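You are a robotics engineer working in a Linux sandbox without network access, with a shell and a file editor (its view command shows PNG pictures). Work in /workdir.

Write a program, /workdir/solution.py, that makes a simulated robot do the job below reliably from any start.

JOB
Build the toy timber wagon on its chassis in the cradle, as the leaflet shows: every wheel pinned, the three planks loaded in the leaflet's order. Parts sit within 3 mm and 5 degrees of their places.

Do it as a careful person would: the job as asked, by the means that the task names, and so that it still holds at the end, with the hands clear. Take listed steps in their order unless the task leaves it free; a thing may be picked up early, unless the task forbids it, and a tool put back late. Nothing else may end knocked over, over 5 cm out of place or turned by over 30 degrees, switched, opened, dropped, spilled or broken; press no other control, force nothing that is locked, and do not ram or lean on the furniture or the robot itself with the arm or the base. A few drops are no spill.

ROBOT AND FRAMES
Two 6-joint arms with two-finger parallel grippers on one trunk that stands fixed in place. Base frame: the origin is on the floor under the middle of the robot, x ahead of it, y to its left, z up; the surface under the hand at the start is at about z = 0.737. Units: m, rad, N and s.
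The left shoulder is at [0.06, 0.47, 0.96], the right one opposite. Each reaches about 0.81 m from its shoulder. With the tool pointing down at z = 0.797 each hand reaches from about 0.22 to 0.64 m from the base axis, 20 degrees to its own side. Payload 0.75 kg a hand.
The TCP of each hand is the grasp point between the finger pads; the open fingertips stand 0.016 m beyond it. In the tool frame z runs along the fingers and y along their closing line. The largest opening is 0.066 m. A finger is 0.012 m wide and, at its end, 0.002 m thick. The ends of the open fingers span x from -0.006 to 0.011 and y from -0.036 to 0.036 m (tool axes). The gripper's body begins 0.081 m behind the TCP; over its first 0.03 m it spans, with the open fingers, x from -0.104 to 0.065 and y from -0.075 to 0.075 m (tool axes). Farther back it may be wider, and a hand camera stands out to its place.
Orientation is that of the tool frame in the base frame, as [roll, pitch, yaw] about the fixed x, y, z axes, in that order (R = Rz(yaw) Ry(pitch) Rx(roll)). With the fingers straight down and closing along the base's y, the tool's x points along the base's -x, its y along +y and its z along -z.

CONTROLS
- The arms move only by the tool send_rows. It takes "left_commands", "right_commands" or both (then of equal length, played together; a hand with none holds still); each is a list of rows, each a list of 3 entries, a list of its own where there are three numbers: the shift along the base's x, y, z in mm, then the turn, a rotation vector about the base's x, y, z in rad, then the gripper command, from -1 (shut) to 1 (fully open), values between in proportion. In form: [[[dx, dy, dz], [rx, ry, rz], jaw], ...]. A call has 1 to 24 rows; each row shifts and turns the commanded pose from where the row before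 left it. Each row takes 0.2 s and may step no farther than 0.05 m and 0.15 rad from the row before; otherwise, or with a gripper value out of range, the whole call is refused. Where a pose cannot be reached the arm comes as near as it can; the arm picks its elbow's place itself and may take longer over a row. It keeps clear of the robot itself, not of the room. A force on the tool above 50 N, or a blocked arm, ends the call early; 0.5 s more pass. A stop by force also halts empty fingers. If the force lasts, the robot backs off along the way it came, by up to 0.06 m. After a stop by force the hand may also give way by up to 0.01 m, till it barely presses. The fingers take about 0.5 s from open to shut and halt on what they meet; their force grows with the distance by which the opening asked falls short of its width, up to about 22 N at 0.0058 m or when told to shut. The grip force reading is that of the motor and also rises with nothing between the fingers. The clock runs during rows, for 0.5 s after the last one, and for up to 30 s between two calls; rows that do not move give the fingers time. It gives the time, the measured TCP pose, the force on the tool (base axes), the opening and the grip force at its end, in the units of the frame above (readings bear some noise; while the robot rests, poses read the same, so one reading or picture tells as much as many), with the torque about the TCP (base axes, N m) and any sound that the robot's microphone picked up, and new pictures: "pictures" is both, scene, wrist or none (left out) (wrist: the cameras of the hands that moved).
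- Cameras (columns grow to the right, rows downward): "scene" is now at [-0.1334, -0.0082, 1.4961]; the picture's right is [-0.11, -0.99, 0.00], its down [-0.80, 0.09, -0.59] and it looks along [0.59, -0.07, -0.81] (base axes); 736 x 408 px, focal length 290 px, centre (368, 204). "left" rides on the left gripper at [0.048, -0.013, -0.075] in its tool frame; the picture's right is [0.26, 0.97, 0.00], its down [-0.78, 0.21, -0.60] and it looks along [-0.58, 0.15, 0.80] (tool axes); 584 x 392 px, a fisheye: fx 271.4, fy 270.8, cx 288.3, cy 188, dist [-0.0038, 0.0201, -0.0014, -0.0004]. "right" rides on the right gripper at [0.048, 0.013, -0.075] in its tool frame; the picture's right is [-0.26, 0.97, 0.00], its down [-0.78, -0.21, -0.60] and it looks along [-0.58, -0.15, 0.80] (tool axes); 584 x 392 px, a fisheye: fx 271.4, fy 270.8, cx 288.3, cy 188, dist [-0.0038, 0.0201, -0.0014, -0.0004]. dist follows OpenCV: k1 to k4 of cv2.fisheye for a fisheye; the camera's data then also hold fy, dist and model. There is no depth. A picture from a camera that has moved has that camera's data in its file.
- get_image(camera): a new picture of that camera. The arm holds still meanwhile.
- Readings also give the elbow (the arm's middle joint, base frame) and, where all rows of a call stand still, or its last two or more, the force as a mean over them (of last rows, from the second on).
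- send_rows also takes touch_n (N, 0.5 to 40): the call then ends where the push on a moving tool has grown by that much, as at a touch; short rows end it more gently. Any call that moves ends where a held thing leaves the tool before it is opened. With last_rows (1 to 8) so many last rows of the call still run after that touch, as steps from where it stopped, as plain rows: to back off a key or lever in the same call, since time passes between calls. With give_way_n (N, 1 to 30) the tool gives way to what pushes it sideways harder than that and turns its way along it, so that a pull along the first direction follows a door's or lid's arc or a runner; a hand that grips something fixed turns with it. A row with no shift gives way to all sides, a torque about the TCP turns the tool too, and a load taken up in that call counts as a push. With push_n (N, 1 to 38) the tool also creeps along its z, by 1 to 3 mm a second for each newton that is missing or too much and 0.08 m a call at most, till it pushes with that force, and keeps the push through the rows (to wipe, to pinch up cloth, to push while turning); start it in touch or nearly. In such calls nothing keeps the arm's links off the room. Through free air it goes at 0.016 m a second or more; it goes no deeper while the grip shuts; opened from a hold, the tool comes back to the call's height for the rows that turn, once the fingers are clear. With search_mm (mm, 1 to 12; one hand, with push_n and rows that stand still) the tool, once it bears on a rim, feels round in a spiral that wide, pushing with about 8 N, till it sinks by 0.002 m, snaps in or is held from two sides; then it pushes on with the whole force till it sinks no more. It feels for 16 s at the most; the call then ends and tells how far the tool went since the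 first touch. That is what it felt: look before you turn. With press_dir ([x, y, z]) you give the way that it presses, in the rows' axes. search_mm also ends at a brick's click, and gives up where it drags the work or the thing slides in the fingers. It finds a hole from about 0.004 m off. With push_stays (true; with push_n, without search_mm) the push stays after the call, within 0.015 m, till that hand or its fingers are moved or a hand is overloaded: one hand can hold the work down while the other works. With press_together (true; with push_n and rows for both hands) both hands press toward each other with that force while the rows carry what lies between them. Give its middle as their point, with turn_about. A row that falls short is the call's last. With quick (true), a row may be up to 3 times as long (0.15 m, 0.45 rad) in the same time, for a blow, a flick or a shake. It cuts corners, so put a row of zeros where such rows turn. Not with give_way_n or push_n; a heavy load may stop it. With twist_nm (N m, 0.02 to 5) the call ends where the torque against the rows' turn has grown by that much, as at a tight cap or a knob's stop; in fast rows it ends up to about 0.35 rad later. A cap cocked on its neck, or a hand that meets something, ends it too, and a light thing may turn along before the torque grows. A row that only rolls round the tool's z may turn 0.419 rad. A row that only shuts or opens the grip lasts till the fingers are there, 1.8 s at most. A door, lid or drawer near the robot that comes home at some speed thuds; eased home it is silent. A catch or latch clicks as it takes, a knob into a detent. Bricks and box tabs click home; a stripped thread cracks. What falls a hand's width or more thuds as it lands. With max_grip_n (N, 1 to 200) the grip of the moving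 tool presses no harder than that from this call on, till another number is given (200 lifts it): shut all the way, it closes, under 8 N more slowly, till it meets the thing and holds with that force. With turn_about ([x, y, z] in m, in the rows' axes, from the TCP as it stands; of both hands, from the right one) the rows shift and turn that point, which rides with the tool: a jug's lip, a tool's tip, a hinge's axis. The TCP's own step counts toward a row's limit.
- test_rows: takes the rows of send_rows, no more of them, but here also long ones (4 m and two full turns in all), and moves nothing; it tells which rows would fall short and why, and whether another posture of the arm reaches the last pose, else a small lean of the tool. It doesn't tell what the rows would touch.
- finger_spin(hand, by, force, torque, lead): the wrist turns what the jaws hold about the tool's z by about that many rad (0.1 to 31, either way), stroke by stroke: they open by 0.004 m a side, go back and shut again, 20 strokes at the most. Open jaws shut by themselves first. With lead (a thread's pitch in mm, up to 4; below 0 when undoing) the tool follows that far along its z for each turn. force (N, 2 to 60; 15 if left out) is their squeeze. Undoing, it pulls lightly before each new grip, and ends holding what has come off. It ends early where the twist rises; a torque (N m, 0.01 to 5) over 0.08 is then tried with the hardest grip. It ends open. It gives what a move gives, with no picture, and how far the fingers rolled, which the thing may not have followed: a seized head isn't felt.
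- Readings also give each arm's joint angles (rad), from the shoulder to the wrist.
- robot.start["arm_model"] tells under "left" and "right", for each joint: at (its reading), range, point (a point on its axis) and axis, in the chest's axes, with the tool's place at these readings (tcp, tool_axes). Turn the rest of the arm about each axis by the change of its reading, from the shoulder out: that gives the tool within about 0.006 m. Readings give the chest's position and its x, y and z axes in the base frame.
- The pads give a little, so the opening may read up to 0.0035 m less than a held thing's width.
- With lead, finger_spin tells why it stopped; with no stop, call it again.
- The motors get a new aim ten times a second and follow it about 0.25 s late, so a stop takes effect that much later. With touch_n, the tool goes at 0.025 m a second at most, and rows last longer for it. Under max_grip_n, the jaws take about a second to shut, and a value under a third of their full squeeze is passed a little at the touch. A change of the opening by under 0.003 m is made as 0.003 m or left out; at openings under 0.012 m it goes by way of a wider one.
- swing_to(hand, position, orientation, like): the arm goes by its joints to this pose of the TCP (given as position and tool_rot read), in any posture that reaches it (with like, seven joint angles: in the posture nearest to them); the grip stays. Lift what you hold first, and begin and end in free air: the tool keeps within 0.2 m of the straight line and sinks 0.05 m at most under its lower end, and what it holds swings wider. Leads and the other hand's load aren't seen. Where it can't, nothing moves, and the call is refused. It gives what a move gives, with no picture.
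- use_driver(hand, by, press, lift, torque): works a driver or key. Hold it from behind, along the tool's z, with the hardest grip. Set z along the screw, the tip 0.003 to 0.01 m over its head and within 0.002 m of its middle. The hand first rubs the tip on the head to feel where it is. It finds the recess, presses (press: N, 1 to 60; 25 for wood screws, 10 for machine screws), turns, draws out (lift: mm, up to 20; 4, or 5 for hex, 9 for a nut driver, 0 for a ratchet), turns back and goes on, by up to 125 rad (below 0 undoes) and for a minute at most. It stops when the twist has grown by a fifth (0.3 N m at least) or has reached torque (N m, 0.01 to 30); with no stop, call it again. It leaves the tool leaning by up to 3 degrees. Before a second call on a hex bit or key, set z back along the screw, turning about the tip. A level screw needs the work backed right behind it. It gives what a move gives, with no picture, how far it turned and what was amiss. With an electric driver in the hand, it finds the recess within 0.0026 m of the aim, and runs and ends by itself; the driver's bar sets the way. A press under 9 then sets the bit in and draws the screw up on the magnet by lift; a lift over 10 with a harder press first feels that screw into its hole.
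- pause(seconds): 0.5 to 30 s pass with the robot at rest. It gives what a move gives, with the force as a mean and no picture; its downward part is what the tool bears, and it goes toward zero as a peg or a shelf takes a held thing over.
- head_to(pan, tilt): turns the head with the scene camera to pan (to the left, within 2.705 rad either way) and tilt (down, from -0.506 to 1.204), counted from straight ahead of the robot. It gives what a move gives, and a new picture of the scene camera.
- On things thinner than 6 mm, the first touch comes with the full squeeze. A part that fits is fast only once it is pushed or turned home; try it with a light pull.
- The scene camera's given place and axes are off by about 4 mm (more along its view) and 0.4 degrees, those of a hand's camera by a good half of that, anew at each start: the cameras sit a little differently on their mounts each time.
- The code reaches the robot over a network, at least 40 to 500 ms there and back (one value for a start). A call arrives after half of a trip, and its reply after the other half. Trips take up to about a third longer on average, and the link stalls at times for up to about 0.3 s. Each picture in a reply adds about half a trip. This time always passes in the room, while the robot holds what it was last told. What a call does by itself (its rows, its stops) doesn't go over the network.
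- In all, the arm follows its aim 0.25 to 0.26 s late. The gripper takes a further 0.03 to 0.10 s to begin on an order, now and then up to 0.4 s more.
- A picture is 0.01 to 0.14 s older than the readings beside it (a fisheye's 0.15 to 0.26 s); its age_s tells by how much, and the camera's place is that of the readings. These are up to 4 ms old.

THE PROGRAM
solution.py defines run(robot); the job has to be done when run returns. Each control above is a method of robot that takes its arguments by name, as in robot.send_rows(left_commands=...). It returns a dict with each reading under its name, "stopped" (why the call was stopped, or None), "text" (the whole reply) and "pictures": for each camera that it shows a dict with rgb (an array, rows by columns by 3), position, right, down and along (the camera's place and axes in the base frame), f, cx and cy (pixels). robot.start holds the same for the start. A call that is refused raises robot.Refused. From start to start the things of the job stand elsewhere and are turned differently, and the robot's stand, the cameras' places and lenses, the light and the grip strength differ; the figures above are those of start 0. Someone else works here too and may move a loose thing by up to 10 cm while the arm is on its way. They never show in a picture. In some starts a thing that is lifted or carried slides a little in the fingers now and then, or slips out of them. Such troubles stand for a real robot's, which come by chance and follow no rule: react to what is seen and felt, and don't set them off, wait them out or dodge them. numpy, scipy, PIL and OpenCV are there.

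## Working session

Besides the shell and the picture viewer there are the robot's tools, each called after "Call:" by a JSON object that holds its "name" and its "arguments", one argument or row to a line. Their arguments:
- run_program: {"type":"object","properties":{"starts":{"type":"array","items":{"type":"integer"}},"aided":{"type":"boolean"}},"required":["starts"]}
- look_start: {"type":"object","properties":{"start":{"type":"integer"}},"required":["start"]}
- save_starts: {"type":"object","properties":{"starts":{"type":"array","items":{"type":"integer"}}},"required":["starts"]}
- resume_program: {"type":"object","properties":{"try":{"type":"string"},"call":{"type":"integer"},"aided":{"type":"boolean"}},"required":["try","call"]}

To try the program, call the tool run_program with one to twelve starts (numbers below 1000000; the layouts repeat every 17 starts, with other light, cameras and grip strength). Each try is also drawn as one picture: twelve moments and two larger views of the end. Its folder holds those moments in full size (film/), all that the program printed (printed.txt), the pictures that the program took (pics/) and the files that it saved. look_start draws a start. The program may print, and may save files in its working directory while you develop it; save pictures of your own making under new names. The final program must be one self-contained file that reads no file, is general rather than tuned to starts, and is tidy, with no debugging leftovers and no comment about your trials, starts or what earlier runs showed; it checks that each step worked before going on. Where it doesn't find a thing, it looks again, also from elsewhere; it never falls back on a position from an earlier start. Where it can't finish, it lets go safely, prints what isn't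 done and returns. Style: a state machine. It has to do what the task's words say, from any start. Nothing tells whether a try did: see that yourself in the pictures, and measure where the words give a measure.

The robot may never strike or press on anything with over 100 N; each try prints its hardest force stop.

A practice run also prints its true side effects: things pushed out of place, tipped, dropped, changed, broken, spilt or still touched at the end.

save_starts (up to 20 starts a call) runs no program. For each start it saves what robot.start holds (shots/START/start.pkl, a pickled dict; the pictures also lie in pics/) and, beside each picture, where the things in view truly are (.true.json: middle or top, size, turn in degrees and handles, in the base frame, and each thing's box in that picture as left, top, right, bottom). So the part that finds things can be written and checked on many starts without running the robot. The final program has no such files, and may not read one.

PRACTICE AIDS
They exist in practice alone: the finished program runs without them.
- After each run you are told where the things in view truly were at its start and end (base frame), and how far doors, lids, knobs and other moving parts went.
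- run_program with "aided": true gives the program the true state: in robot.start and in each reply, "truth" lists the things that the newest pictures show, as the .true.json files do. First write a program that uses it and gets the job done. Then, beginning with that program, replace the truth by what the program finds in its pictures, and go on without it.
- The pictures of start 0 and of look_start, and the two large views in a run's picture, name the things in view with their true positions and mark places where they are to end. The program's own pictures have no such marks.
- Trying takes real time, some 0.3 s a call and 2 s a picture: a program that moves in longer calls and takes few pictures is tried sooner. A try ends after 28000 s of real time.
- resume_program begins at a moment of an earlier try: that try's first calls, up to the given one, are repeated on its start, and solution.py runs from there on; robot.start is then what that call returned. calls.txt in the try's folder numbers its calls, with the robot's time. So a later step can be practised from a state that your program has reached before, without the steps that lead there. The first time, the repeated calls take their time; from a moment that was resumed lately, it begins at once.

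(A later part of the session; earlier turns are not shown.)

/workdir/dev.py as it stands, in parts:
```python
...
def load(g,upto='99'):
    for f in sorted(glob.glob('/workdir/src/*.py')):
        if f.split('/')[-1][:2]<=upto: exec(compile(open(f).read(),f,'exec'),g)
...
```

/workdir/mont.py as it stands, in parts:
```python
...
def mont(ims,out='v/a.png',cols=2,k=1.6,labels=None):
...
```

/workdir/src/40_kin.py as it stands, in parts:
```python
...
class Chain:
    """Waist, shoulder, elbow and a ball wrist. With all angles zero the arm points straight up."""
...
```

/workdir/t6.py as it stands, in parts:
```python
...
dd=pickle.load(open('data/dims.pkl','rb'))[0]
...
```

```bash
cd /workdir && cat dev.py mont.py dims.py tr.py lay.py t6.py t7.py exp/e2.py
```

```text
import glob, pickle, json, time, sys
def load(g,upto='99'):
    for f in sorted(glob.glob('/workdir/src/*.py')):
        if f.split('/')[-1][:2]<=upto: exec(compile(open(f).read(),f,'exec'),g)
load(globals())
from mont import mont
np.set_printoptions(precision=2,suppress=True,linewidth=200)
def overlay(view,bodies,others=(),k=2,spacing=3,crop=None,flip=True):
    im=cv2.resize(view.rgb[...,::-1].astype(np.uint8),None,fx=k,fy=k,interpolation=cv2.INTER_CUBIC)
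    if bodies:
      e=Edges(view,bodies,others,spacing)
      if len(e.points):
        uv=view.pixels(e.points); off,w=e.match(uv,2.5)
        for p,o,ww in zip(uv,off,w):
            c=(0,255,0) if ww>0.1 and abs(o)<1.2 else (255,0,255)
            cv2.circle(im,tuple(int(round(x*16)) for x in (p+0.5)*k-0.5),14,c,-1,cv2.LINE_AA,4)
    if crop is not None:
        (u,v),r=crop; u=int(np.clip(u,r,view.rgb.shape[1]-r)); v=int(np.clip(v,r,view.rgb.shape[0]-r))
        im=im[int((v-r)*k):int((v+r)*k),int((u-r)*k):int((u+r)*k)]
    return im[::-1,::-1] if view.dist is not None and flip else im
import cv2,sys,numpy as np
def mont(ims,out='v/a.png',cols=2,k=1.6,labels=None):
    o=[]
    for i,a in enumerate(ims):
        a=cv2.resize(np.ascontiguousarray(a),None,fx=k,fy=k,interpolation=cv2.INTER_CUBIC if k>=1 else cv2.INTER_AREA)
        if labels: cv2.putText(a,str(labels[i]),(5,18),0,0.55,(0,255,255),2)
        o.append(a)
    h=max(a.shape[0] for a in o); w=max(a.shape[1] for a in o)
    o=[np.pad(a,((0,h-a.shape[0]),(0,w-a.shape[1]),(0,0))) for a in o]
    while len(o)%cols: o.append(o[0]*0)
    cv2.imwrite(out,np.vstack([np.hstack(o[i:i+cols]) for i in range(0,len(o),cols)]))
if __name__=='__main__':
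    cols=int(sys.argv[1]);k=float(sys.argv[2]);fs=sys.argv[3:]
    mont([cv2.imread(f) if 'scene' in f or 'film' in f else cv2.imread(f)[::-1,::-1] for f in fs],cols=cols,k=k,labels=[f.split('/')[-1] for f in fs])
from dev import *
D0=dict(dx0=-72,dx1=133,dy=22,dz=66,dzb=52,x0=-37,x1=100,wy=12,wz=78,wr=4,wc=2.5,wr2=2.6,hy=80,hr=2.9,z0=32,z1=40,ar=6.5,ae=89,ac=4,ar2=4.4,bx=-102.5,by=8,bz=63,bzb=53,bhx=-93,bhr=3.3,
 aw=10,ay=40,az=52,az0=20.5,az1=28.5,cx0=-10,cx1=72,cy=33,cyi=22.5,cz=62,X0=-185,X1=155,Y=430,
 Rs=30,Rl=38,wt=7,hubr=12,hubl=14,sy=13,sz=12,ssx=33,slx=39,pbx0=-133,pbx1=38,pby=-275,pbw=11,pbz=24,phr=2.9,sby=-340,sbw=11,sbz=22,sx0=-115,sr=5,stop=73,
 pL=95,pW=22,pz0=8,pz1=20,bL=40,bW=11,bH=20,bh=29,br=6,pinr=5.5,pinh=17,pinl=20,pins=2.4,pint=4,pinr2=1)
def model(d,s):
    g=type('D',(),d); ch=[];jig=[]
    ch+=box('blue',(g.dx0,g.dx1),(-g.dy,g.dy),(g.dzb,g.dz),s)+box('blue',(g.bx,g.dx0),(-g.by,g.by),(g.bzb,g.bz),s)+hole((g.bhx,0,g.bz),Z,g.bhr,s)
    for x,z,zb in ((g.x0,g.z0,g.az0),(g.x1,g.z1,g.az1)):
        ch+=box('blue',(x-g.aw,x+g.aw),(-g.ay,g.ay),(zb,g.az),s)
        for k in (1,-1):
            ch+=lathe('wood',(x,0,z),k*Y,[(g.ay,g.ar),(g.ae-g.ac,g.ar),(g.ae,g.ar2)],s)+hole((x,k*g.hy,z+g.ar),Z,g.hr,s)
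            ch+=lathe('wood',(x,k*g.wy,0),Z,[(g.dz,g.wr),(g.wz-g.wc,g.wr),(g.wz,g.wr2)],s)
    jig+=box('board',(g.X0,g.X1),(-g.Y,g.Y),(-12,0),s)
    for k in (1,-1):
        jig+=box('fixture',(g.cx0,g.cx1),(k*g.cyi,k*g.cy),(0,g.cz),s)
        for x,l in ((-100,g.ssx),(0,g.slx)): jig+=box('fixture',(x-l,x+l),(k*205-g.sy,k*205+g.sy),(0,g.sz),s)
    jig+=box('fixture',(g.pbx0,g.pbx1),(g.pby-g.pbw,g.pby+g.pbw),(0,g.pbz),s)+box('fixture',(g.pbx0,g.pbx1),(g.sby-g.sbw,g.sby+g.sbw),(0,g.sbz),s)
    parts=[]
    for i in range(4):
        jig+=hole((g.sx0+45*i,g.pby,g.pbz),Z,g.phr,s)
        parts+=lathe('stake',(g.sx0+45*i,g.sby,0),Z,[(g.sbz,g.sr),(g.stop-1.5,g.sr),(g.stop,g.sr-1.5)],s)
    for k in (1,-1):
        for x,r,p in ((-100,g.Rs,'yellow'),(0,g.Rl,'red')):
            parts+=lathe(p,(x,k*205,r),Y,[(-g.hubl,g.hubr),(-g.wt,g.hubr),(-g.wt,r-1.5),(-g.wt+1.5,r),(g.wt-1.5,r),(g.wt,r-1.5),(g.wt,g.hubr),(g.hubl,g.hubr)],s)
    parts+=box('dark',(-50-g.pL,-50+g.pL),(290-g.pW,290+g.pW),(g.pz0,g.pz1),s)+box('pale',(-50-g.pL,-50+g.pL),(368.5-g.pW,368.5+g.pW),(g.pz0,g.pz1),s)+box('reddish',(107-g.pW,107+g.pW),(270-g.pL,270+g.pL),(g.pz0,g.pz1),s)
    bol=box('wood',(-g.bL,g.bL),(-g.bW,g.bW),(0,g.bH),s)+hole((g.bh,0,g.bH),Z,g.br,s)+hole((-g.bh,0,g.bH),Z,g.br,s)
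    pin=lathe('pin',(0,0,g.pinr),X,[(-g.pinl,g.pinr2),(-g.pinl+g.pint,g.pins),(0,g.pins),(0,g.pinr),(g.pinh-1,g.pinr),(g.pinh,g.pinr-1)],s)
    return dict(chassis=ch,jig=jig,parts=parts,bolster=bol,pin=pin)
def bench(s): return [Body('bench',box('bench',(-215,620),(-560,900),(-50,-12.01),s),np.eye(4)),Body('leaf',box('paper',(0,2),(-185,185),(0,270),s),pose((190*s,0,-12*s))@turn(Y,30))]
def fingers(view,hand,gap):
    k=1 if hand=='right' else -1
    ax=Rotation.from_matrix(np.array([[-0.26*k,0.97,0],[-0.78,-0.21*k,-0.6],[-0.58,-0.15*k,0.8]]).T).as_matrix()
    T=view.pose@inv(pose((48,13*k,-75),ax)); so=[]
    for sg in (1,-1):
        so.append(Block('robot',[(sx*w,sg*(gap/2+t*iy),z) for sx in (-1,1) for iy in (0,1) for z,w,t in ((-70,22,45),(17,7,3))]))
    return [Body('hand',so,T)]
import json,sys
def things(s):
    out={}
    for c in ('scene','right','left'):
        for t in json.load(open(f'shots/{s}/pics/000_{c}.true.json'))['things']:
            out[(t['name'],tuple(t.get('centre',t.get('top'))))]=t
    return [out[k] for k in sorted(out)]
if __name__=='__main__':
    for s in sys.argv[2:]:
        print('==',s)
        for t in things(s):
            if sys.argv[1] in t['name'] or sys.argv[1]=='all': print('  ',t['name'],t.get('centre'),t['size'],t['yaw'],t['tilt'],t['foot_top_z'],{k:v for k,v in t.items() if k not in('name','centre','size','yaw','tilt','foot_top_z','box')} or '')
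from tr import things
import numpy as np
np.set_printoptions(precision=3,suppress=True,linewidth=200)
def frame(s):
    T=things(s)
    st=np.array([t['centre'] for t in T if 'stake' in t['name']])
    lw=np.array(sorted([t['centre'] for t in T if 'large' in t['name']],key=lambda p:p[1]))
    sw=np.array(sorted([t['centre'] for t in T if 'small' in t['name']],key=lambda p:p[1]))
    y=(lw[1]-lw[0]+sw[1]-sw[0])/2; w=np.linalg.norm(y); y/=w
    x=np.array([y[1],-y[0],0]); o=lw.mean(0)
    o[2]=[t['foot_top_z'][0] for t in T if 'large' in t['name']][0]
    return T,o,np.array([x,y,[0,0,1]]).T,w
if __name__=='__main__':
  for s in list(range(20))+[34,35]:
    try: T,o,R,w=frame(s)
    except Exception as e: print(s,e); continue
    yaw=np.degrees(np.arctan2(R[1,0],R[0,0])); k=w/0.39
    f=lambda n:' '.join('(%d,%d|%d%s)'%(*((np.array(t['centre'])-o)@R*1000/k)[:2],(t['yaw']-yaw+180)%360-180,'' if t['tilt']==(90 if n=='linch' else 0) else ' T%d'%t['tilt']) for t in T if n in t['name'])
    print(s,o,'yaw %.1f k %.3f'%(yaw,k),'P',f('linch'),'B',f('bolster'))
  for s in (0,3,8):
    T,o,R,w=frame(s);k=w/0.39
    for t in T:
        if 'linch' not in t['name'] and 'bol' not in t['name']: print(t['name'],(np.array(t['centre'])-o)@R*1000/k,np.array(t['size'])*1000/k)
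from dims import *
from lay import frame
rd=lambda r,h:pose(np.array(r[h+'_position'])*1000,Rotation.from_euler('xyz',r[h+'_tool_rot']).as_matrix())
dd=pickle.load(open('data/dims.pkl','rb'))[0]
def world(n):
    T,o,R,w=frame(n); s=w/0.41; R=Rotation.from_matrix(R).as_matrix()
    return pose(o*1000,R),s,[Body('c',chassis_solids(s),np.eye(4)),Body('j',jig_solids(s),np.eye(4)),Body('p',model(dd,s)['parts'],np.eye(4))]
def locate(rep,h,B,s,bodies):
    v=View(rep['pictures'][h]); v.pose=inv(B)@v.told; tool=inv(B)@rd(rep,h)
    for sp in ((6,6,6,3,3,5),(4,4,4,1.5,1.5,1.5)):
        v.hand=fingers(v,h,rep[h+'_finger_gap']*1000)
        f=Fit([v],bodies,bench(s),tool,sp,4).search().refine()
        v.pose=inv(f.motion)@v.pose
    return v,f
if __name__=='__main__':
    out=[]
    for n in list(range(20))+[34,35]:
        B,s,bodies=world(n); reps=[pickle.load(open(f'shots/{n}/start.pkl','rb'))]
        if n in (14,9,11,12): reps+=[e['rep'] for e in pickle.load(open(f'data/wave{n}.pkl','rb'))[1:(88 if n==9 else 135)]]
        if n==14: reps+=[e['rep'] for e in pickle.load(open(f'data/tour14.pkl','rb'))[1:]]
        for i,rep in enumerate(reps):
            for h in ('left','right'):
                if h in rep['pictures']:
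                    v,f=locate(rep,h,B,s,bodies)
                    if i==0: print(n,h,'%.2f %d %.2f'%(f.found,f.count,f.rms),(to_twist(inv(rd(rep,h))@B@v.pose@inv(v.told)@rd(rep,h))*[1,1,1,57,57,57]).round(1),end=' | ' if h=='left' else '\n')
                    c=Chain(reps[0]['arm_model'][h],reps[0]['chest position'])
                    out.append(dict(n=n,i=i,h=h,cam=B@v.pose,q=c.read(rep,h),found=f.found,count=f.count,gap=rep[h+'_finger_gap']*1000,mount=inv(rd(rep,h))@v.told,pic=rep['pictures'][h],cov=f.cov))
    pickle.dump(out,open('/tmp/loc.pkl','wb'))
from t6 import *
O=pickle.load(open('/tmp/loc.pkl','rb'))
d=dict(a0=-2.5,a1=9.5,t0=1.5,b0=-14.5,b1=25,t1=15,c0=0,c1=0)
def fb(d,gap): return Body('f',[Block('finger',[(xs[i],side*(gap/2+ys[j]),z) for i in (0,1) for j in (0,1) for z,xs,ys in ((-45,(d['b0'],d['b1']),(d['c1'],d['t1'])),(16,(d['a0'],d['a1']),(d['c0'],d['t0'])))]) for side in (1,-1)],np.eye(4))
def others(gap): return [Body('b',sum((box('robot',(-18,35),(k*(gap/2-0.3),k*(gap/2+20)),(-90,-44)) for k in (1,-1)),[])+box('board',(-3000,3000),(-3000,3000),(200,210))+box('board',(-300,-290),(-3000,3000),(-2000,210)),np.eye(4))]
V=[];mounts={}
for o in O:
    if (o['i']>0 and o['gap']>60 and o['i']%5) or o['gap']<8: continue
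    v=View(o['pic']); v.k=(o['n'],o['h']); v.gap=o['gap']; v.m0=o['mount']
    if v.k not in mounts:
        v.pose=o['mount']; f=Fit([v],[fb(d,v.gap)],others(v.gap),v.pose,(2,2,2,.25,.25,.25),2).search().refine(); mounts[v.k]=inv(f.motion)@v.pose
    V.append(v)
keys=list(mounts); names=list(d); n=len(names)
for reach in (6,4,3,2,2):
    N=n+6*len(keys); H=np.zeros((N,N)); H[:n,:n]+=np.eye(n)*0.1; g=np.zeros(N); tot=[]; seen=set()
    for v in V:
        c=n+6*keys.index(v.k); v.pose=mounts[v.k]; b=fb(d,v.gap)
        if v.k not in seen:
            seen.add(v.k); W=np.array([2,2,2,.25*DEG,.25*DEG,.25*DEG])**-2; H[c:c+6,c:c+6]+=np.diag(W); g[c:c+6]+=W*to_twist(inv(v.m0)@v.pose)
        e=Edges(v,[b],others(v.gap),2); uv,J=e.slopes(v.pose); off,w=e.match(uv,reach)
        A=np.zeros((len(uv),N)); A[:,c:c+6]=np.einsum('ni,nij->nj',e.across,J)
        for j in (0,1):
            idx=np.flatnonzero(e.source[:,1]==j); C=b.solids[j].corners; E=np.array(Block.EDGES); a,bb=C[E[:,0]],C[E[:,1]]
            t=((e.points[idx,None]-a)*(bb-a)).sum(-1)/((bb-a)**2).sum(-1); k=norm(a+t[...,None]*(bb-a)-e.points[idx,None]).argmin(1); t=t[np.arange(len(idx)),k][:,None]
            for m,nm in enumerate(names):
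                C2=fb(dict(d,**{nm:d[nm]+0.01}),v.gap).solids[j].corners
                A[idx,m]=((v.pixels(C2[E[k,0]]*(1-t)+C2[E[k,1]]*t)-uv[idx])*e.across[idx]).sum(1)/0.01
        w=w/(1+(off/(0.5*reach))**2)**2; H+=(A.T*w)@A; g+=(A.T*w)@off; tot.append(np.sqrt(w@off**2/w.sum()))
    x=np.linalg.solve(H,g)
    for k,a in zip(names,x): d[k]+=a
    for i,k in enumerate(keys): mounts[k]=mounts[k]@inv(from_twist(x[n+6*i:n+6*i+6]))
print(np.mean(tot),{k:round(float(a),2) for k,a in d.items()},np.sqrt(np.diag(np.linalg.inv(H)))[:n+6])
for h in ('left','right'):
    E=np.array([np.r_[mounts[k][:3,3],rotvec(inv(v.m0)@mounts[k])/DEG] for k in keys if k[1]==h for v in [next(v for v in V if v.k==k)]]); print(h,E.mean(0),E.std(0))
pickle.dump(mounts,open('data/mounts.pkl','wb'))
S=[v for v in V if v.gap<60]; S=[V[0],V[7],S[1],S[3]]
for v in S: v.pose=mounts[v.k]
mont([overlay(v,[fb(d,v.gap)],others(v.gap),k=2,crop=((290,210),130)) for v in S],cols=4,k=0.9)
import pickle
DOWN=np.diag([-1.,1,-1,1])
def tool(p,az,tilt,roll=0): return pose(p)@turn(Z,az)@turn(Y,-tilt)@DOWN@turn(Z,roll)
class E:
    def __init__(s,robot):
        s.r=robot; s.last=robot.start; s.jaw={'left':1,'right':1}
        s.ch={h:Chain(robot.start['arm_model'][h],robot.start['chest position']) for h in s.jaw}
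        s.cmd={h:s.ch[h].read(s.last,h) for h in s.jaw}; s.log=[dict(tag='start',rep=robot.start)]
    def go(s,h,q,tag='',jaw=None,still=0,**kw):
        c=s.ch[h]; q0=s.cmd[h]
        if np.shape(q)==(4,4): q=c.inverse(q)[0]
        if jaw is not None: s.jaw[h]=jaw
        n=int(max(norm(c.forward(q)[:3,3]-c.forward(q0)[:3,3])/30,norm(q-q0)/0.08))+1
        Ts=c.forward(np.linspace(q0,q,n+1))
        rows=[[(b[:3,3]-a[:3,3]).tolist(),rotvec(b[:3,:3]@a[:3,:3].T).tolist(),s.jaw[h]] for a,b in zip(Ts,Ts[1:])]+[[[0,0,0],[0,0,0],s.jaw[h]]]*still
        while len(rows)>24: s.r.send_rows(**{h+'_commands':rows[:24]}); rows=rows[24:]
        s.last=s.r.send_rows(**{h+'_commands':rows},**kw); s.cmd[h]=q
        s.log.append(dict(tag=tag,hand=h,cmd=q,q=c.read(s.last,h),rep=s.last))
        if s.last['stopped']: print(tag,s.last['stopped'])
    def pic(s,h,tag):
        r=s.r.get_image(camera=h); s.log.append(dict(tag=tag,hand=h,cmd=s.cmd[h],q=s.ch[h].read(s.last,h),rep=dict(s.last,pictures=r['pictures'])))
def run(robot):
    e=E(robot)
    try:
        T=robot.start['truth']; lw=np.array(sorted([t['centre'] for t in T if 'large' in t['name']],key=lambda p:p[1]))*1000
        y=unit(lw[1]-lw[0]); B=pose(lw.mean(0)-(0,0,37),np.array([[y[1],-y[0],0],y,Z]).T)
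        e.go('left',tool((300,300,1000),-30,0))
        for h,T in (('right',tool(apply(B,(-110,-130,100)),30,10)),('right',tool(apply(B,(40,-70,130)),40,45)),('left',tool(apply(B,(-80,150,120)),-40,25))):
            if h=='left': e.go('right',tool((300,-300,1000),30,0))
            e.go(h,T,'arrive',pictures='wrist'); q0=e.cmd[h]
            e.go(h,q0,'still',still=4)
            st=np.array([1,1,1.5,2,2,2])*0.003
            for k in list(range(1,9))+list(range(7,-9,-1))+list(range(-7,5)):
                e.go(h,q0+k*st,'wave',**({'pictures':'wrist'} if k%4==0 else {}))
            for k in (-6,6,-6,10,-20,20): e.go(h,q0+k*st,'step')
        if B[0,3]<490:
            e.go('left',tool((330,60,1020),-90,53),jaw=1)
            for roll,jaw in ((0,1),(45,1),(90,1),(90,-0.6),(135,-0.6),(-45,-0.6),(-90,-0.6),(0,-0.6)):
                e.go('right',tool((330,-60,950),0,0,-roll),jaw=jaw,still=3); e.pic('left','grip')
            e.go('right',tool((330,-10,990),0,0,0),jaw=-0.6,still=3); e.pic('left','grip')
            e.go('right',tool((330,10,990),90,45,0),jaw=-0.6,still=3); e.pic('left','grip')
    finally: pickle.dump(e.log,open('log.pkl','wb'))
```

View /workdir/start0/pics/000_scene.png

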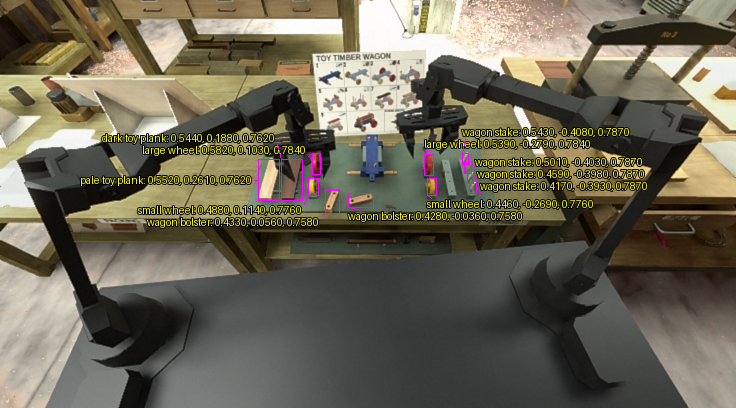

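```bash
cd /workdir && python3 mont.py 2 1.5 shots/14/pics/000_left.png shots/14/pics/000_right.png shots/14/pics/000_scene.png && python3 lay.py | head -22; ls runs runs/*; ls pics data
```

```text
0 [ 0.56  -0.088  0.748] yaw -6.3 k 0.987 P (-162,-61|167) (-32,-245|86 T7) (104,-198|102) (149,-142|82 T121) B (-139,37|108) (-144,130|-14)
1 [ 0.542 -0.001  0.761] yaw -10.9 k 1.013 P (-125,-343|37) (-69,-355|84) (-8,-443|63) (-32,-225|77) B (-135,38|-109) (78,-143|73)
2 [0.437 0.164 0.747] yaw 14.8 k 1.003 P (-166,6|-141) (-137,-337|159) (16,-112|-32) (-48,-371|12) B (-129,127|-163) (-4,123|-3)
3 [ 0.555 -0.015  0.758] yaw 1.1 k 1.048 P (-54,-153|35) (33,-218|102) (51,-361|-90) (91,-291|-107) B (-172,189|91) (-167,-223|97)
4 [ 0.454 -0.093  0.743] yaw -13.7 k 1.039 P (-98,-385|-157) (-104,-353|-116) (43,-255|163) (62,-159|-156) B (-164,19|97) (-133,57|-90)
5 [0.526 0.064 0.758] yaw -0.1 k 1.015 P (-186,-50|-131 T0) (-150,-375|124) (-99,-366|-47) (67,-174|-159) B (-160,-295|56) (-25,139|161)
6 [0.489 0.043 0.753] yaw 5.8 k 1.014 P (-173,-71|44) (-113,-351|-67) (-57,-125|-64) (113,-143|144) B (-115,-106|0) (-63,130|30)
7 [0.534 0.093 0.759] yaw 5.0 k 1.023 P (-154,-393|-60) (-136,-339|-97) (133,-213|-39) B (-135,126|-104) (-153,-191|-95)
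8 [ 0.552 -0.059  0.753] yaw -10.1 k 0.977 P (-163,-311|95) (-182,-33|160 T0) (-129,-287|-80) (-64,-160|108) B (-158,-221|86) (-38,-119|12)
9 [0.507 0.071 0.75 ] yaw 14.7 k 1.015 P (-175,-133|-2) (-128,-67|177) (115,-171|30) (99,-239|167) B (-143,120|119) (-72,-132|154)
10 [ 0.542 -0.066  0.744] yaw 3.0 k 1.017 P (-161,-283|-102) (67,-202|2) (84,-387|61) (116,-133|-139) B (-158,-150|-83) (-113,121|-10)
11 [ 0.52  -0.037  0.752] yaw 5.9 k 1.018 P (-95,-394|72) (-55,-373|-74) (44,-298|179) (92,-237|-140) B (-171,-197|-98) (137,-191|106)
12 [0.504 0.049 0.75 ] yaw -2.4 k 0.993 P (-165,-250|97) (-133,-155|-2) (-6,-393|58) (89,-365|-42) B (-152,83|-53) (-65,143|-171)
13 [0.516 0.096 0.758] yaw 5.2 k 1.043 P (-163,3|110) (-135,-363|-124) (9,-284|-83) (36,-107|75) B (-169,82|105) (-150,-93|152)
14 [ 0.48  -0.044  0.745] yaw -3.3 k 1.026 P (4,-231|-15) (19,-358|-6) (69,-131|9) B (-154,-8|-146) (-37,-122|-7)
15 [ 0.614 -0.05   0.753] yaw -1.2 k 1.037 P (-150,-202|-40) (-145,-166|-74) (-128,-3|128) (120,-232|125) B (-146,87|112) (-137,-132|-171)
16 [0.441 0.112 0.747] yaw 13.9 k 1.009 P (-51,-225|71) (100,-151|155) (90,-299|-136) B (-133,120|-90) (119,-216|-126)
17 [ 0.56  -0.088  0.748] yaw -6.3 k 0.988 P (-162,-62|167) (-33,-245|87 T7) (104,-198|102) B (-139,37|108) (-144,130|-14)
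18 [ 0.542 -0.001  0.761] yaw -10.9 k 1.013 P (-125,-343|37) (-69,-355|84) (-6,-498|109) (-32,-227|77) B (-135,38|-109) (78,-143|73)
19 [0.437 0.164 0.747] yaw 14.8 k 1.003 P (-166,6|-141) (-137,-337|159) (16,-112|-32) (-48,-371|12) B (-129,127|-163) (-4,123|-3)
34 [ 0.56  -0.088  0.748] yaw -6.3 k 0.987 P (-164,-61|167) (-33,-245|87 T7) (104,-197|102) B (-139,37|108) (-144,130|-14)
35 [ 0.542 -0.001  0.761] yaw -10.9 k 1.013 P (-125,-343|37) (-69,-355|84) (-10,-448|-88) (-32,-227|77) B (-135,38|-109) (78,-143|73)
runs:
004_start14
005_start11
005_start12
005_start14
005_start9

runs/004_start14:
calls.txt
film
film.png
log.pkl
pics
printed.txt
solution.py

runs/005_start11:
calls.txt
film
film.png
log.pkl
pics
printed.txt
solution.py

runs/005_start12:
calls.txt
film
film.png
log.pkl
pics
printed.txt
solution.py

runs/005_start14:
calls.txt
film
film.png
log.pkl
pics
printed.txt
solution.py

runs/005_start9:
calls.txt
film
film.png
log.pkl
pics
printed.txt
solution.py
data:
dims.pkl
fit14.pkl
mounts.pkl
tour14.pkl
wave11.pkl
wave12.pkl
wave14.pkl
wave9.pkl

pics:
```

View /workdir/v/a.png

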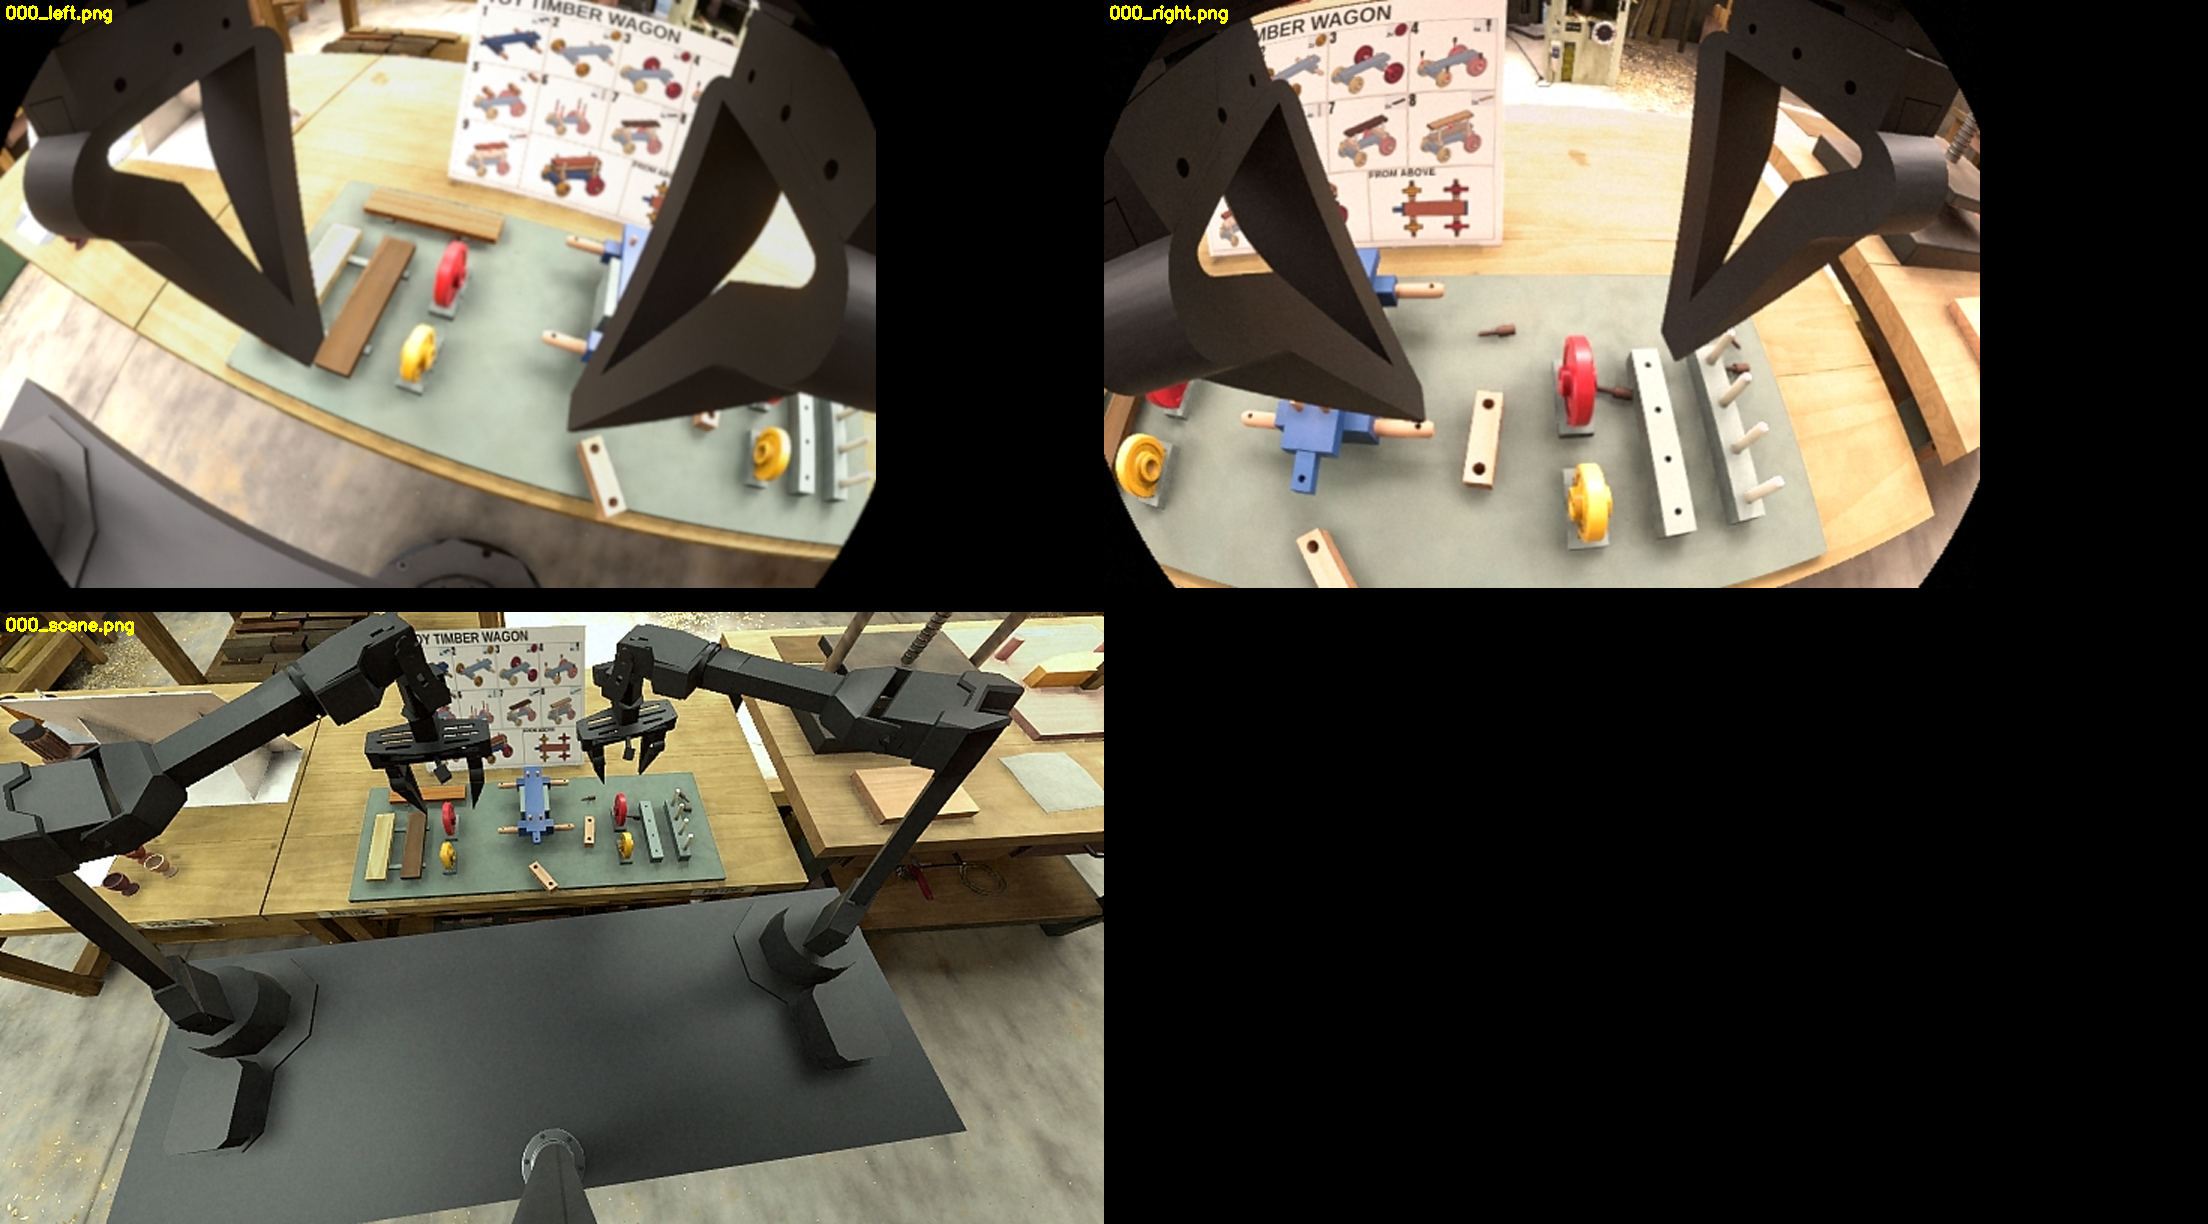

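```bash
cd /workdir && python3 - <<'E'
import pickle
L=pickle.load(open('data/tour14.pkl','rb'))
for i,e in enumerate(L): print(i,e['tag'],list(e['rep']['pictures']), e.get('hand'))
print(L[3]['rep']['text'])
import json
print(json.dumps(L[0]['rep']['truth'][:16])[:3000])
E
```

```text
0 start ['scene', 'right', 'left'] None
1  [] left
2  ['scene'] right
3 zero [] right
4 zero [] right
5 zero [] right
6 x+1 [] right
7 x+1 [] right
8 x+1 [] right
9 x+1 [] right
10 x+1 [] right
11 x+1 [] right
12 x-1 [] right
13 x-1 [] right
14 x-1 [] right
15 x-1 [] right
16 x-1 [] right
17 x-1 [] right
18 z+1 [] right
19 z+1 [] right
20 z+1 [] right
21 z+1 [] right
22 z+1 [] right
23 z+1 [] right
24 z-1 [] right
25 z-1 [] right
26 z-1 [] right
27 z-1 [] right
28 z-1 [] right
29 z-1 [] right
30  ['right'] right
31  ['right'] right
32  ['right'] right
33  ['right'] right
34  ['right'] right
35  ['right'] right
36  ['right'] right
37  ['right'] right
38  ['right'] right
39  ['right'] right
40  ['right'] right
41  ['right'] right
42  ['right'] right
43 jaw ['right'] right
44 jaw ['right'] right
45 jaw ['right'] right
46 jaw ['right'] right
47 jaw ['right'] right
48  [] right
49  ['left'] left
50  ['left'] left
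51  ['left'] left
52  ['left'] left
53  ['left'] left
clock: 5.7
left_position: [0.2995, 0.3004, 1.0021]
left_tool_rot: [-3.126, -0.007, 2.62]
left_ft_force: [1.6, -2.3, 0.6]
left_mean force: [1.97, -1.81, 0.88]
left_wrist_torque: [0.03, -0.01, 0.04]
left_finger_gap: 0.0661
left_gripper_force: 0.1
left_joint angles: [0.606, -0.192, 0.0, 1.977, 0.017, 1.361, 0.08]
left_elbow: [0.0609, 0.469, 1.266]
right_position: [0.2987, -0.3469, 1.0041]
right_tool_rot: [3.128, 0.0, -2.616]
right_ft_force: [1.8, 0.7, 1.4]
right_mean force: [1.72, 1.25, 0.35]
right_wrist_torque: [-0.01, -0.01, -0.04]
right_finger_gap: 0.0661
right_gripper_force: 0.1
right_joint angles: [0.466, -0.278, 0.0, 2.054, 0.014, 1.367, -0.063]
right_elbow: [0.0379, -0.4811, 1.265]
right joints allow a turn about the tool's z of: [2.967, -2.967]
chest position: [-0.0001, 0.0001, 0.96]
chest axes: [[1.0, 0.0, 0.0], [0.0, 1.0, 0.0], [0.0, 0.0, 1.0]]
head pan, tilt: [-0.126, 1.103]
[{"name": "small wheel", "centre": [0.394, 0.161, 0.774], "size": [0.058, 0.058, 0.027], "yaw": -3.0, "tilt": 90, "foot_top_z": [0.745, 0.803]}, {"name": "linchpin", "centre": [0.471, -0.281, 0.75], "size": [0.011, 0.011, 0.036], "yaw": -19.0, "tilt": 90, "foot_top_z": [0.744, 0.757]}, {"name": "small wheel", "centre": [0.371, -0.238, 0.774], "size": [0.058, 0.058, 0.027], "yaw": -3.0, "tilt": 90, "foot_top_z": [0.745, 0.803]}, {"name": "linchpin", "centre": [0.544, -0.183, 0.75], "size": [0.011, 0.011, 0.036], "yaw": 6.0, "tilt": 90, "foot_top_z": [0.744, 0.757]}, {"name": "large wheel", "centre": [0.492, 0.156, 0.782], "size": [0.074, 0.074, 0.027], "yaw": -169.0, "tilt": 90, "foot_top_z": [0.745, 0.819]}, {"name": "linchpin", "centre": [0.479, -0.412, 0.75], "size": [0.011, 0.011, 0.036], "yaw": -10.0, "tilt": 90, "foot_top_z": [0.744,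 0.757]}, {"name": "large wheel", "centre": [0.469, -0.244, 0.782], "size": [0.074, 0.074, 0.027], "yaw": -169.0, "tilt": 90, "foot_top_z": [0.745, 0.819]}, {"name": "wagon bolster", "centre": [0.435, -0.167, 0.755], "size": [0.078, 0.021, 0.02], "yaw": -11.0, "tilt": 0, "foot_top_z": [0.745, 0.765]}, {"name": "wagon bolster", "centre": [0.322, -0.044, 0.755], "size": [0.078, 0.021, 0.02], "yaw": -150.0, "tilt": 0, "foot_top_z": [0.745, 0.765]}, {"name": "wagon stake", "centre": [0.349, -0.369, 0.785], "size": [0.01, 0.01, 0.063], "yaw": -93.0, "tilt": 0, "foot_top_z": [0.754, 0.816]}, {"name": "wagon stake", "centre": [0.393, -0.372, 0.785], "size": [0.01, 0.01, 0.063], "yaw": -93.0, "tilt": 0, "foot_top_z": [0.754, 0.816]}, {"name": "wagon stake", "centre": [0.437, -0.374, 0.785], "size": [0.01, 0.01, 0.063], "yaw": -93.0, "tilt": 0, "foot_top_z": [0.754, 0.816]}, {"name": "wagon stake", "centre": [0.481, -0.377, 0.785], "size": [0.01, 0.01, 0.063], "yaw": -93.0, "tilt": 0, "foot_top_z": [0.754, 0.816]}, {"name": "dark toy plank", "centre": [0.448, 0.241, 0.759], "size": [0.043, 0.186, 0.012], "yaw": -93.0, "tilt": 0, "foot_top_z": [0.753, 0.765]}, {"name": "pale toy plank", "centre": [0.452, 0.317, 0.759], "size": [0.043, 0.186, 0.012], "yaw": -93.0, "tilt": 0, "foot_top_z": [0.753, 0.765]}, {"name": "reddish toy plank", "centre": [0.6, 0.213, 0.759], "size": [0.043, 0.186, 0.012], "yaw": -3.0, "tilt": 0, "foot_top_z": [0.753, 0.765]}]
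```

```bash
cd /workdir && python3 - <<'E'
from dev import *
L=pickle.load(open('data/wave12.pkl','rb'))
np.set_printoptions(precision=1,suppress=True,linewidth=200,formatter={'float':lambda x:'%6.1f'%x})
p=None
for i,e in enumerate(L[2:47]):
    if p is not None:
        h=e['hand']
        print('%-6s'%e['tag'],(e['cmd']-p['cmd'])[0].round(3)*1000,(e['q']-p['q'])*1000,(e['cmd']-e['q'])*1000,np.array(e['rep'][h+'_ft_force']),round(e['rep']['clock']-p['rep']['clock'],1))
    p=e
E
```

```text
still  0.0 [  -0.6    2.0    0.4    0.5   -1.5   -4.8] [  -1.7   15.5  -16.1  -14.4    8.3    9.2] [   0.2    0.5    1.2] 2.0
wave   3.0 [  -0.6   -0.4   10.0    5.0   -2.1   -0.5] [   1.9   18.9  -21.6  -13.4   16.5   15.7] [   0.7    0.6    1.3] 1.0
wave   3.0 [  -0.0    6.4    0.2    5.8   13.4    1.6] [   4.9   15.5  -17.3  -13.2    9.1   20.2] [  -0.6   -1.4    1.7] 1.0
wave   3.0 [   0.3    1.6    5.3    4.6    3.6    8.9] [   7.6   16.9  -18.1  -11.8   11.5   17.2] [  -0.5   -0.2    0.4] 1.1
wave   3.0 [   1.0    0.2    8.5    5.3    1.1    8.7] [   9.6   19.7  -22.1  -11.1   16.4   14.6] [   0.1    0.2    0.5] 1.0
wave   3.0 [   2.5    4.2    0.2    6.0   14.3    1.7] [  10.0   18.5  -17.8  -11.1    8.1   18.8] [  -0.9   -0.8    0.8] 1.3
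wave   3.0 [   3.2    0.9    6.1    6.8    0.5    8.8] [   9.8   20.6  -19.4  -11.9   13.7   16.0] [  -0.5    0.0    1.2] 1.0
wave   3.0 [   2.6    6.4   -0.4    6.6   13.0    3.6] [  10.3   17.2  -14.4  -12.4    6.7   18.4] [   0.4    0.1    0.2] 1.0
wave   3.0 [   4.4    0.7    8.7    2.9    0.5   15.5] [   8.9   19.5  -18.7   -9.3   12.2    8.9] [  -0.2   -0.4    0.4] 1.1
wave   -3.0 [   0.8    1.1   -0.1   -3.0    1.6   -5.7] [   5.1   15.4  -23.0  -12.3    4.5    8.6] [  -2.2   -1.5    0.0] 1.3
wave   -3.0 [   0.0   -0.1   -2.6    0.4   -2.4   -7.1] [   2.0   12.5  -25.0  -18.7    1.0    9.8] [  -1.6   -1.3    0.7] 1.0
wave   -3.0 [  -0.6    0.2   -7.4   -7.4   -9.4   -9.9] [  -0.3    9.4  -22.1  -17.3    4.4   13.6] [  -0.4    0.0    0.2] 1.0
wave   -3.0 [  -1.9   -0.2   -2.2  -10.1   -2.4   -1.6] [  -1.4    6.6  -24.4  -13.2    0.7    9.3] [  -1.4   -0.4   -0.4] 1.1
wave   -3.0 [  -2.0    0.2   -4.3   -7.6  -11.1   -2.4] [  -2.4    3.4  -24.6  -11.7    5.9    5.7] [  -0.8    0.8    0.0] 1.2
wave   -3.0 [  -4.0    0.5   -3.0   -1.3   -4.3   -7.7] [  -1.4   -0.1  -26.2  -16.3    4.2    7.4] [  -0.5   -1.6   -1.1] 1.0
wave   -3.0 [  -2.3   -0.5  -10.1   -7.8   -1.2   -4.6] [  -2.1   -2.6  -20.6  -14.6   -0.6    6.0] [  -0.9   -0.9   -1.2] 1.1
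wave   -3.0 [  -7.9    0.5   -0.7    0.1   -8.3  -18.4] [   2.8   -6.1  -24.4  -20.7    1.7   18.4] [  -1.1    0.0   -1.4] 1.0
wave   -3.0 [  -0.7   -0.7   -1.2   -5.8   -9.5   -1.2] [   0.6   -8.4  -27.7  -20.9    5.2   13.6] [   0.5    0.2   -1.3] 1.2
wave   -3.0 [  -1.1   -0.9   -6.5   -6.0   -4.0   -7.9] [  -1.4  -10.5  -25.7  -20.9    3.1   15.5] [   1.1   -0.1   -1.6] 1.1
wave   -3.0 [  -3.3   -1.7   -6.4   -5.1   -4.6   -2.3] [  -1.1  -11.7  -23.8  -21.8    1.7   11.8] [  -0.4    0.5   -0.8] 1.0
wave   -3.0 [  -5.1   -3.5   -3.4   -3.4   -7.1  -12.6] [   1.0  -11.2  -24.9  -24.3    2.8   18.4] [  -0.5    0.9   -0.9] 1.0
wave   -3.0 [  -3.2   -0.8   -6.9   -5.3   -4.0   -0.7] [   1.2  -13.4  -22.5  -25.0    0.8   13.0] [   0.5    0.7   -1.6] 1.2
wave   -3.0 [  -5.5   -4.5   -1.5   -2.6   -7.1  -13.5] [   3.7  -11.9  -25.6  -28.4    1.9   20.5] [   0.0    0.2   -2.5] 1.1
wave   -3.0 [   0.0   -2.2   -5.9  -14.9   -8.4    0.0] [   0.7  -12.7  -24.2  -19.5    4.3   14.5] [   0.1    1.1   -2.0] 1.1
wave   -3.0 [  -2.2   -1.5   -7.4   -3.6   -3.2   -2.2] [  -0.1  -14.2  -21.3  -21.9    1.6   10.7] [   0.1    1.2   -0.9] 1.1
wave   3.0 [  -0.2   -2.1   -0.4    0.3   -3.4   -0.3] [   3.0   -9.1  -16.4  -16.2   10.9   17.0] [   0.9    2.8   -1.3] 1.2
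wave   3.0 [  -0.4    0.8   -0.3    2.4    6.6    4.5] [   6.4   -6.9  -11.6  -12.6   10.3   18.5] [   1.5    2.5   -0.4] 1.0
wave   3.0 [   0.0   -0.1    6.4    4.6    8.9    5.7] [   9.3   -3.8  -13.5  -11.2    7.4   18.9] [   1.5    1.3   -0.4] 1.1
wave   3.0 [   5.1   -0.8    5.5    5.5    5.2   12.3] [   7.2   -0.0  -14.5  -10.7    8.2   12.5] [   2.0    2.2   -0.5] 1.0
wave   3.0 [  -0.5    0.4    4.6    8.0    6.7    0.4] [  10.8    2.6  -14.6  -12.7    7.4   18.1] [   1.0   -0.1    0.1] 1.2
wave   3.0 [   3.5    0.3    7.7    8.8    1.4    1.8] [  10.3    5.3  -17.8  -15.6   12.0   22.4] [   0.8    0.6    0.0] 1.1
wave   3.0 [   6.7   -0.5    3.2   -0.1    5.9   17.8] [   6.6    8.8  -16.4   -9.4   12.1   10.6] [   1.1    1.0    1.2] 1.2
wave   3.0 [   0.0    0.1    1.3   12.4   10.0   -0.2] [   9.6   11.7  -13.2  -15.8    8.1   16.7] [  -0.2    0.0    0.3] 1.1
wave   3.0 [   1.8    0.2    9.7    5.7    0.6    1.0] [  10.8   14.4  -18.4  -15.6   13.5   21.7] [   0.4    0.5    0.8] 1.3
wave   3.0 [   4.4   -0.2    6.2    3.6    7.5   13.8] [   9.4   17.6  -20.2  -13.2   12.0   14.0] [   0.3    1.0    0.8] 1.0
wave   3.0 [   3.5    2.0    3.8    4.6    4.2    4.6] [   8.9   18.6  -19.5  -11.8   13.8   15.4] [   0.5   -0.4    0.3] 1.1
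wave   3.0 [   2.7    3.8    2.1    3.5    6.8    8.5] [   9.2   17.8  -17.1   -9.3   13.0   12.9] [  -0.2   -0.2    0.3] 1.0
step   -30.0 [ -22.4    1.7  -40.9  -51.1  -44.8  -58.0] [   1.6  -13.9  -21.2  -18.2   -2.2   11.0] [   0.4   -0.1   -1.2] 1.4
step   36.0 [  29.1    5.8   44.2   63.3   61.0   63.7] [   8.5   16.3  -11.4   -9.5    8.8   19.2] [   0.3   -0.1    1.3] 1.3
step   -36.0 [ -30.0   -8.4  -36.2  -61.0  -69.6  -68.6] [   2.4  -11.3  -29.3  -20.5    6.4   15.8] [  -0.4    0.2   -0.9] 1.2
step   48.0 [  42.7   15.8   65.0   83.2   85.2   96.4] [   7.7   20.9  -22.3   -7.6   17.3   15.4] [   0.3    0.7    0.8] 1.6
step   -90.0 [ -86.4  -53.5 -131.4 -160.3 -165.8 -182.0] [   4.1  -15.6  -25.8  -27.4    3.0   17.4] [   0.0    0.1   -1.4] 2.0
step   120.0 [ 115.3   79.9  174.8  215.8  227.5  246.3] [   8.8   24.5  -20.7   -3.2   15.5   11.2] [   0.6    1.1    0.7] 2.3
arrive -197.0 [-191.7  109.2 -274.9 -110.6 -686.3 -420.7] [   3.7    8.0  -23.4  -64.0   -3.8   62.8] [  -2.0   -2.1    0.4] 3.4
```

```bash
cd /workdir && python3 - <<'E'
from t6 import *
print({k:round(float(v),1) for k,v in dd.items()})
L=pickle.load(open('data/tour14.pkl','rb'))
c=Chain(L[0]['rep']['arm_model']['right'],L[0]['rep']['chest position']); print(c.low,c.high,c.signs)
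c=Chain(L[0]['rep']['arm_model']['left'],L[0]['rep']['chest position']); print(c.low,c.high,c.signs)
ims=[];lab=[]
for i,e in enumerate(L):
    for h,p in e['rep']['pictures'].items():
        if i>2 and i not in (44,45,46): ims.append(p['rgb'][::-1,::-1,::-1]); lab.append(i)
mont(ims,cols=4,k=0.8,labels=lab)
E
ls runs/004_start14/pics | head -8; head -5 runs/004_start14/calls.txt | cut -c1-300; cat runs/004_start14/pics/$(ls runs/004_start14/pics | grep json | tail -2 | head -1) | head -c 900
```

```text
{'dx0': -72.0, 'dx1': 131.5, 'dy': 22.0, 'dz': 65.5, 'dzb': 51.9, 'x0': -38.0, 'x1': 98.1, 'wy': 12.0, 'wz': 77.6, 'wr': 3.9, 'wc': 4.3, 'wr2': 2.8, 'hy': 78.0, 'hr': 2.4, 'z0': 31.5, 'z1': 39.5, 'ar': 7.0, 'ae': 89.0, 'ac': 3.8, 'ar2': 4.8, 'bx': -102.0, 'by': 7.9, 'bz': 63.4, 'bzb': 53.9, 'bhx': -93.0, 'bhr': 3.0, 'aw': 10.9, 'ay': 41.9, 'az': 51.2, 'az0': 20.8, 'az1': 29.0, 'cx0': -9.9, 'cx1': 70.0, 'cy': 34.0, 'cyi': 22.5, 'cz': 61.6, 'X0': -185.0, 'X1': 154.6, 'Y': 429.9, 'Rs': 30.0, 'Rl': 37.7, 'wt': 7.0, 'hubr': 11.9, 'hubl': 14.2, 'sy': 15.0, 'sz': 11.6, 'ssx': 33.0, 'slx': 36.6, 'pbx0': -132.8, 'pbx1': 38.3, 'pby': -275.1, 'pbw': 13.1, 'pbz': 23.9, 'phr': 2.7, 'sby': -340.1, 'sbw': 13.1, 'sbz': 24.0, 'sx0': -114.8, 'sr': 5.0, 'stop': 73.0, 'pL': 95.0, 'pW': 22.0, 'pz0': 8.6, 'pz1': 19.8, 'bL': 40.0, 'bW': 11.0, 'bH': 19.9, 'bh': 28.5, 'br': 5.1, 'pinr': 5.4, 'pinh': 16.5, 'pinl': 19.8, 'pins': 2.5, 'pint': 2.5, 'pinr2': 1.2, 'b0x': -38.6, 'b0y': -128.0, 'b0a': -7.7, 'b1x': -161.5, 'b1y': -9.2, 'b1a': -146.6, 'px': 73.2, 'py': -140.0, 'pa': -80.6, 'cxo': 0.0, 'cyo': 0.0, 'cao': -0.0}
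[-3.054 -1.815  0.035 -3.054 -1.833 -3.054] [3.054 1.222 3.107 3.054 2.199 3.054] [1. 1. 1. 1. 1. 1.]
[-3.054 -1.815  0.035 -3.054 -1.833 -3.054] [3.054 1.222 3.107 3.054 2.199 3.054] [-1.  1.  1. -1.  1. -1.]
000_left.json
000_left.png
000_right.json
000_right.png
000_scene.json
000_scene.png
002_scene.json
002_scene.png
1 2.5 s send_rows
2 4.7 s send_rows
3 5.7 s send_rows
4 6.7 s send_rows
5 7.6 s send_rows
{"position": [0.2824, -0.0036, 0.879], "right": [0.6586, 0.7522, -0.0188], "down": [0.5328, -0.4486, 0.7175], "along": [0.5314, -0.4825, -0.6963], "f": 271.4, "cx": 288.3, "cy": 188.0, "fy": 270.8, "dist": [-0.0038, 0.0201, -0.0014, -0.0004], "model": "fisheye", "age_s": 0.2}
```

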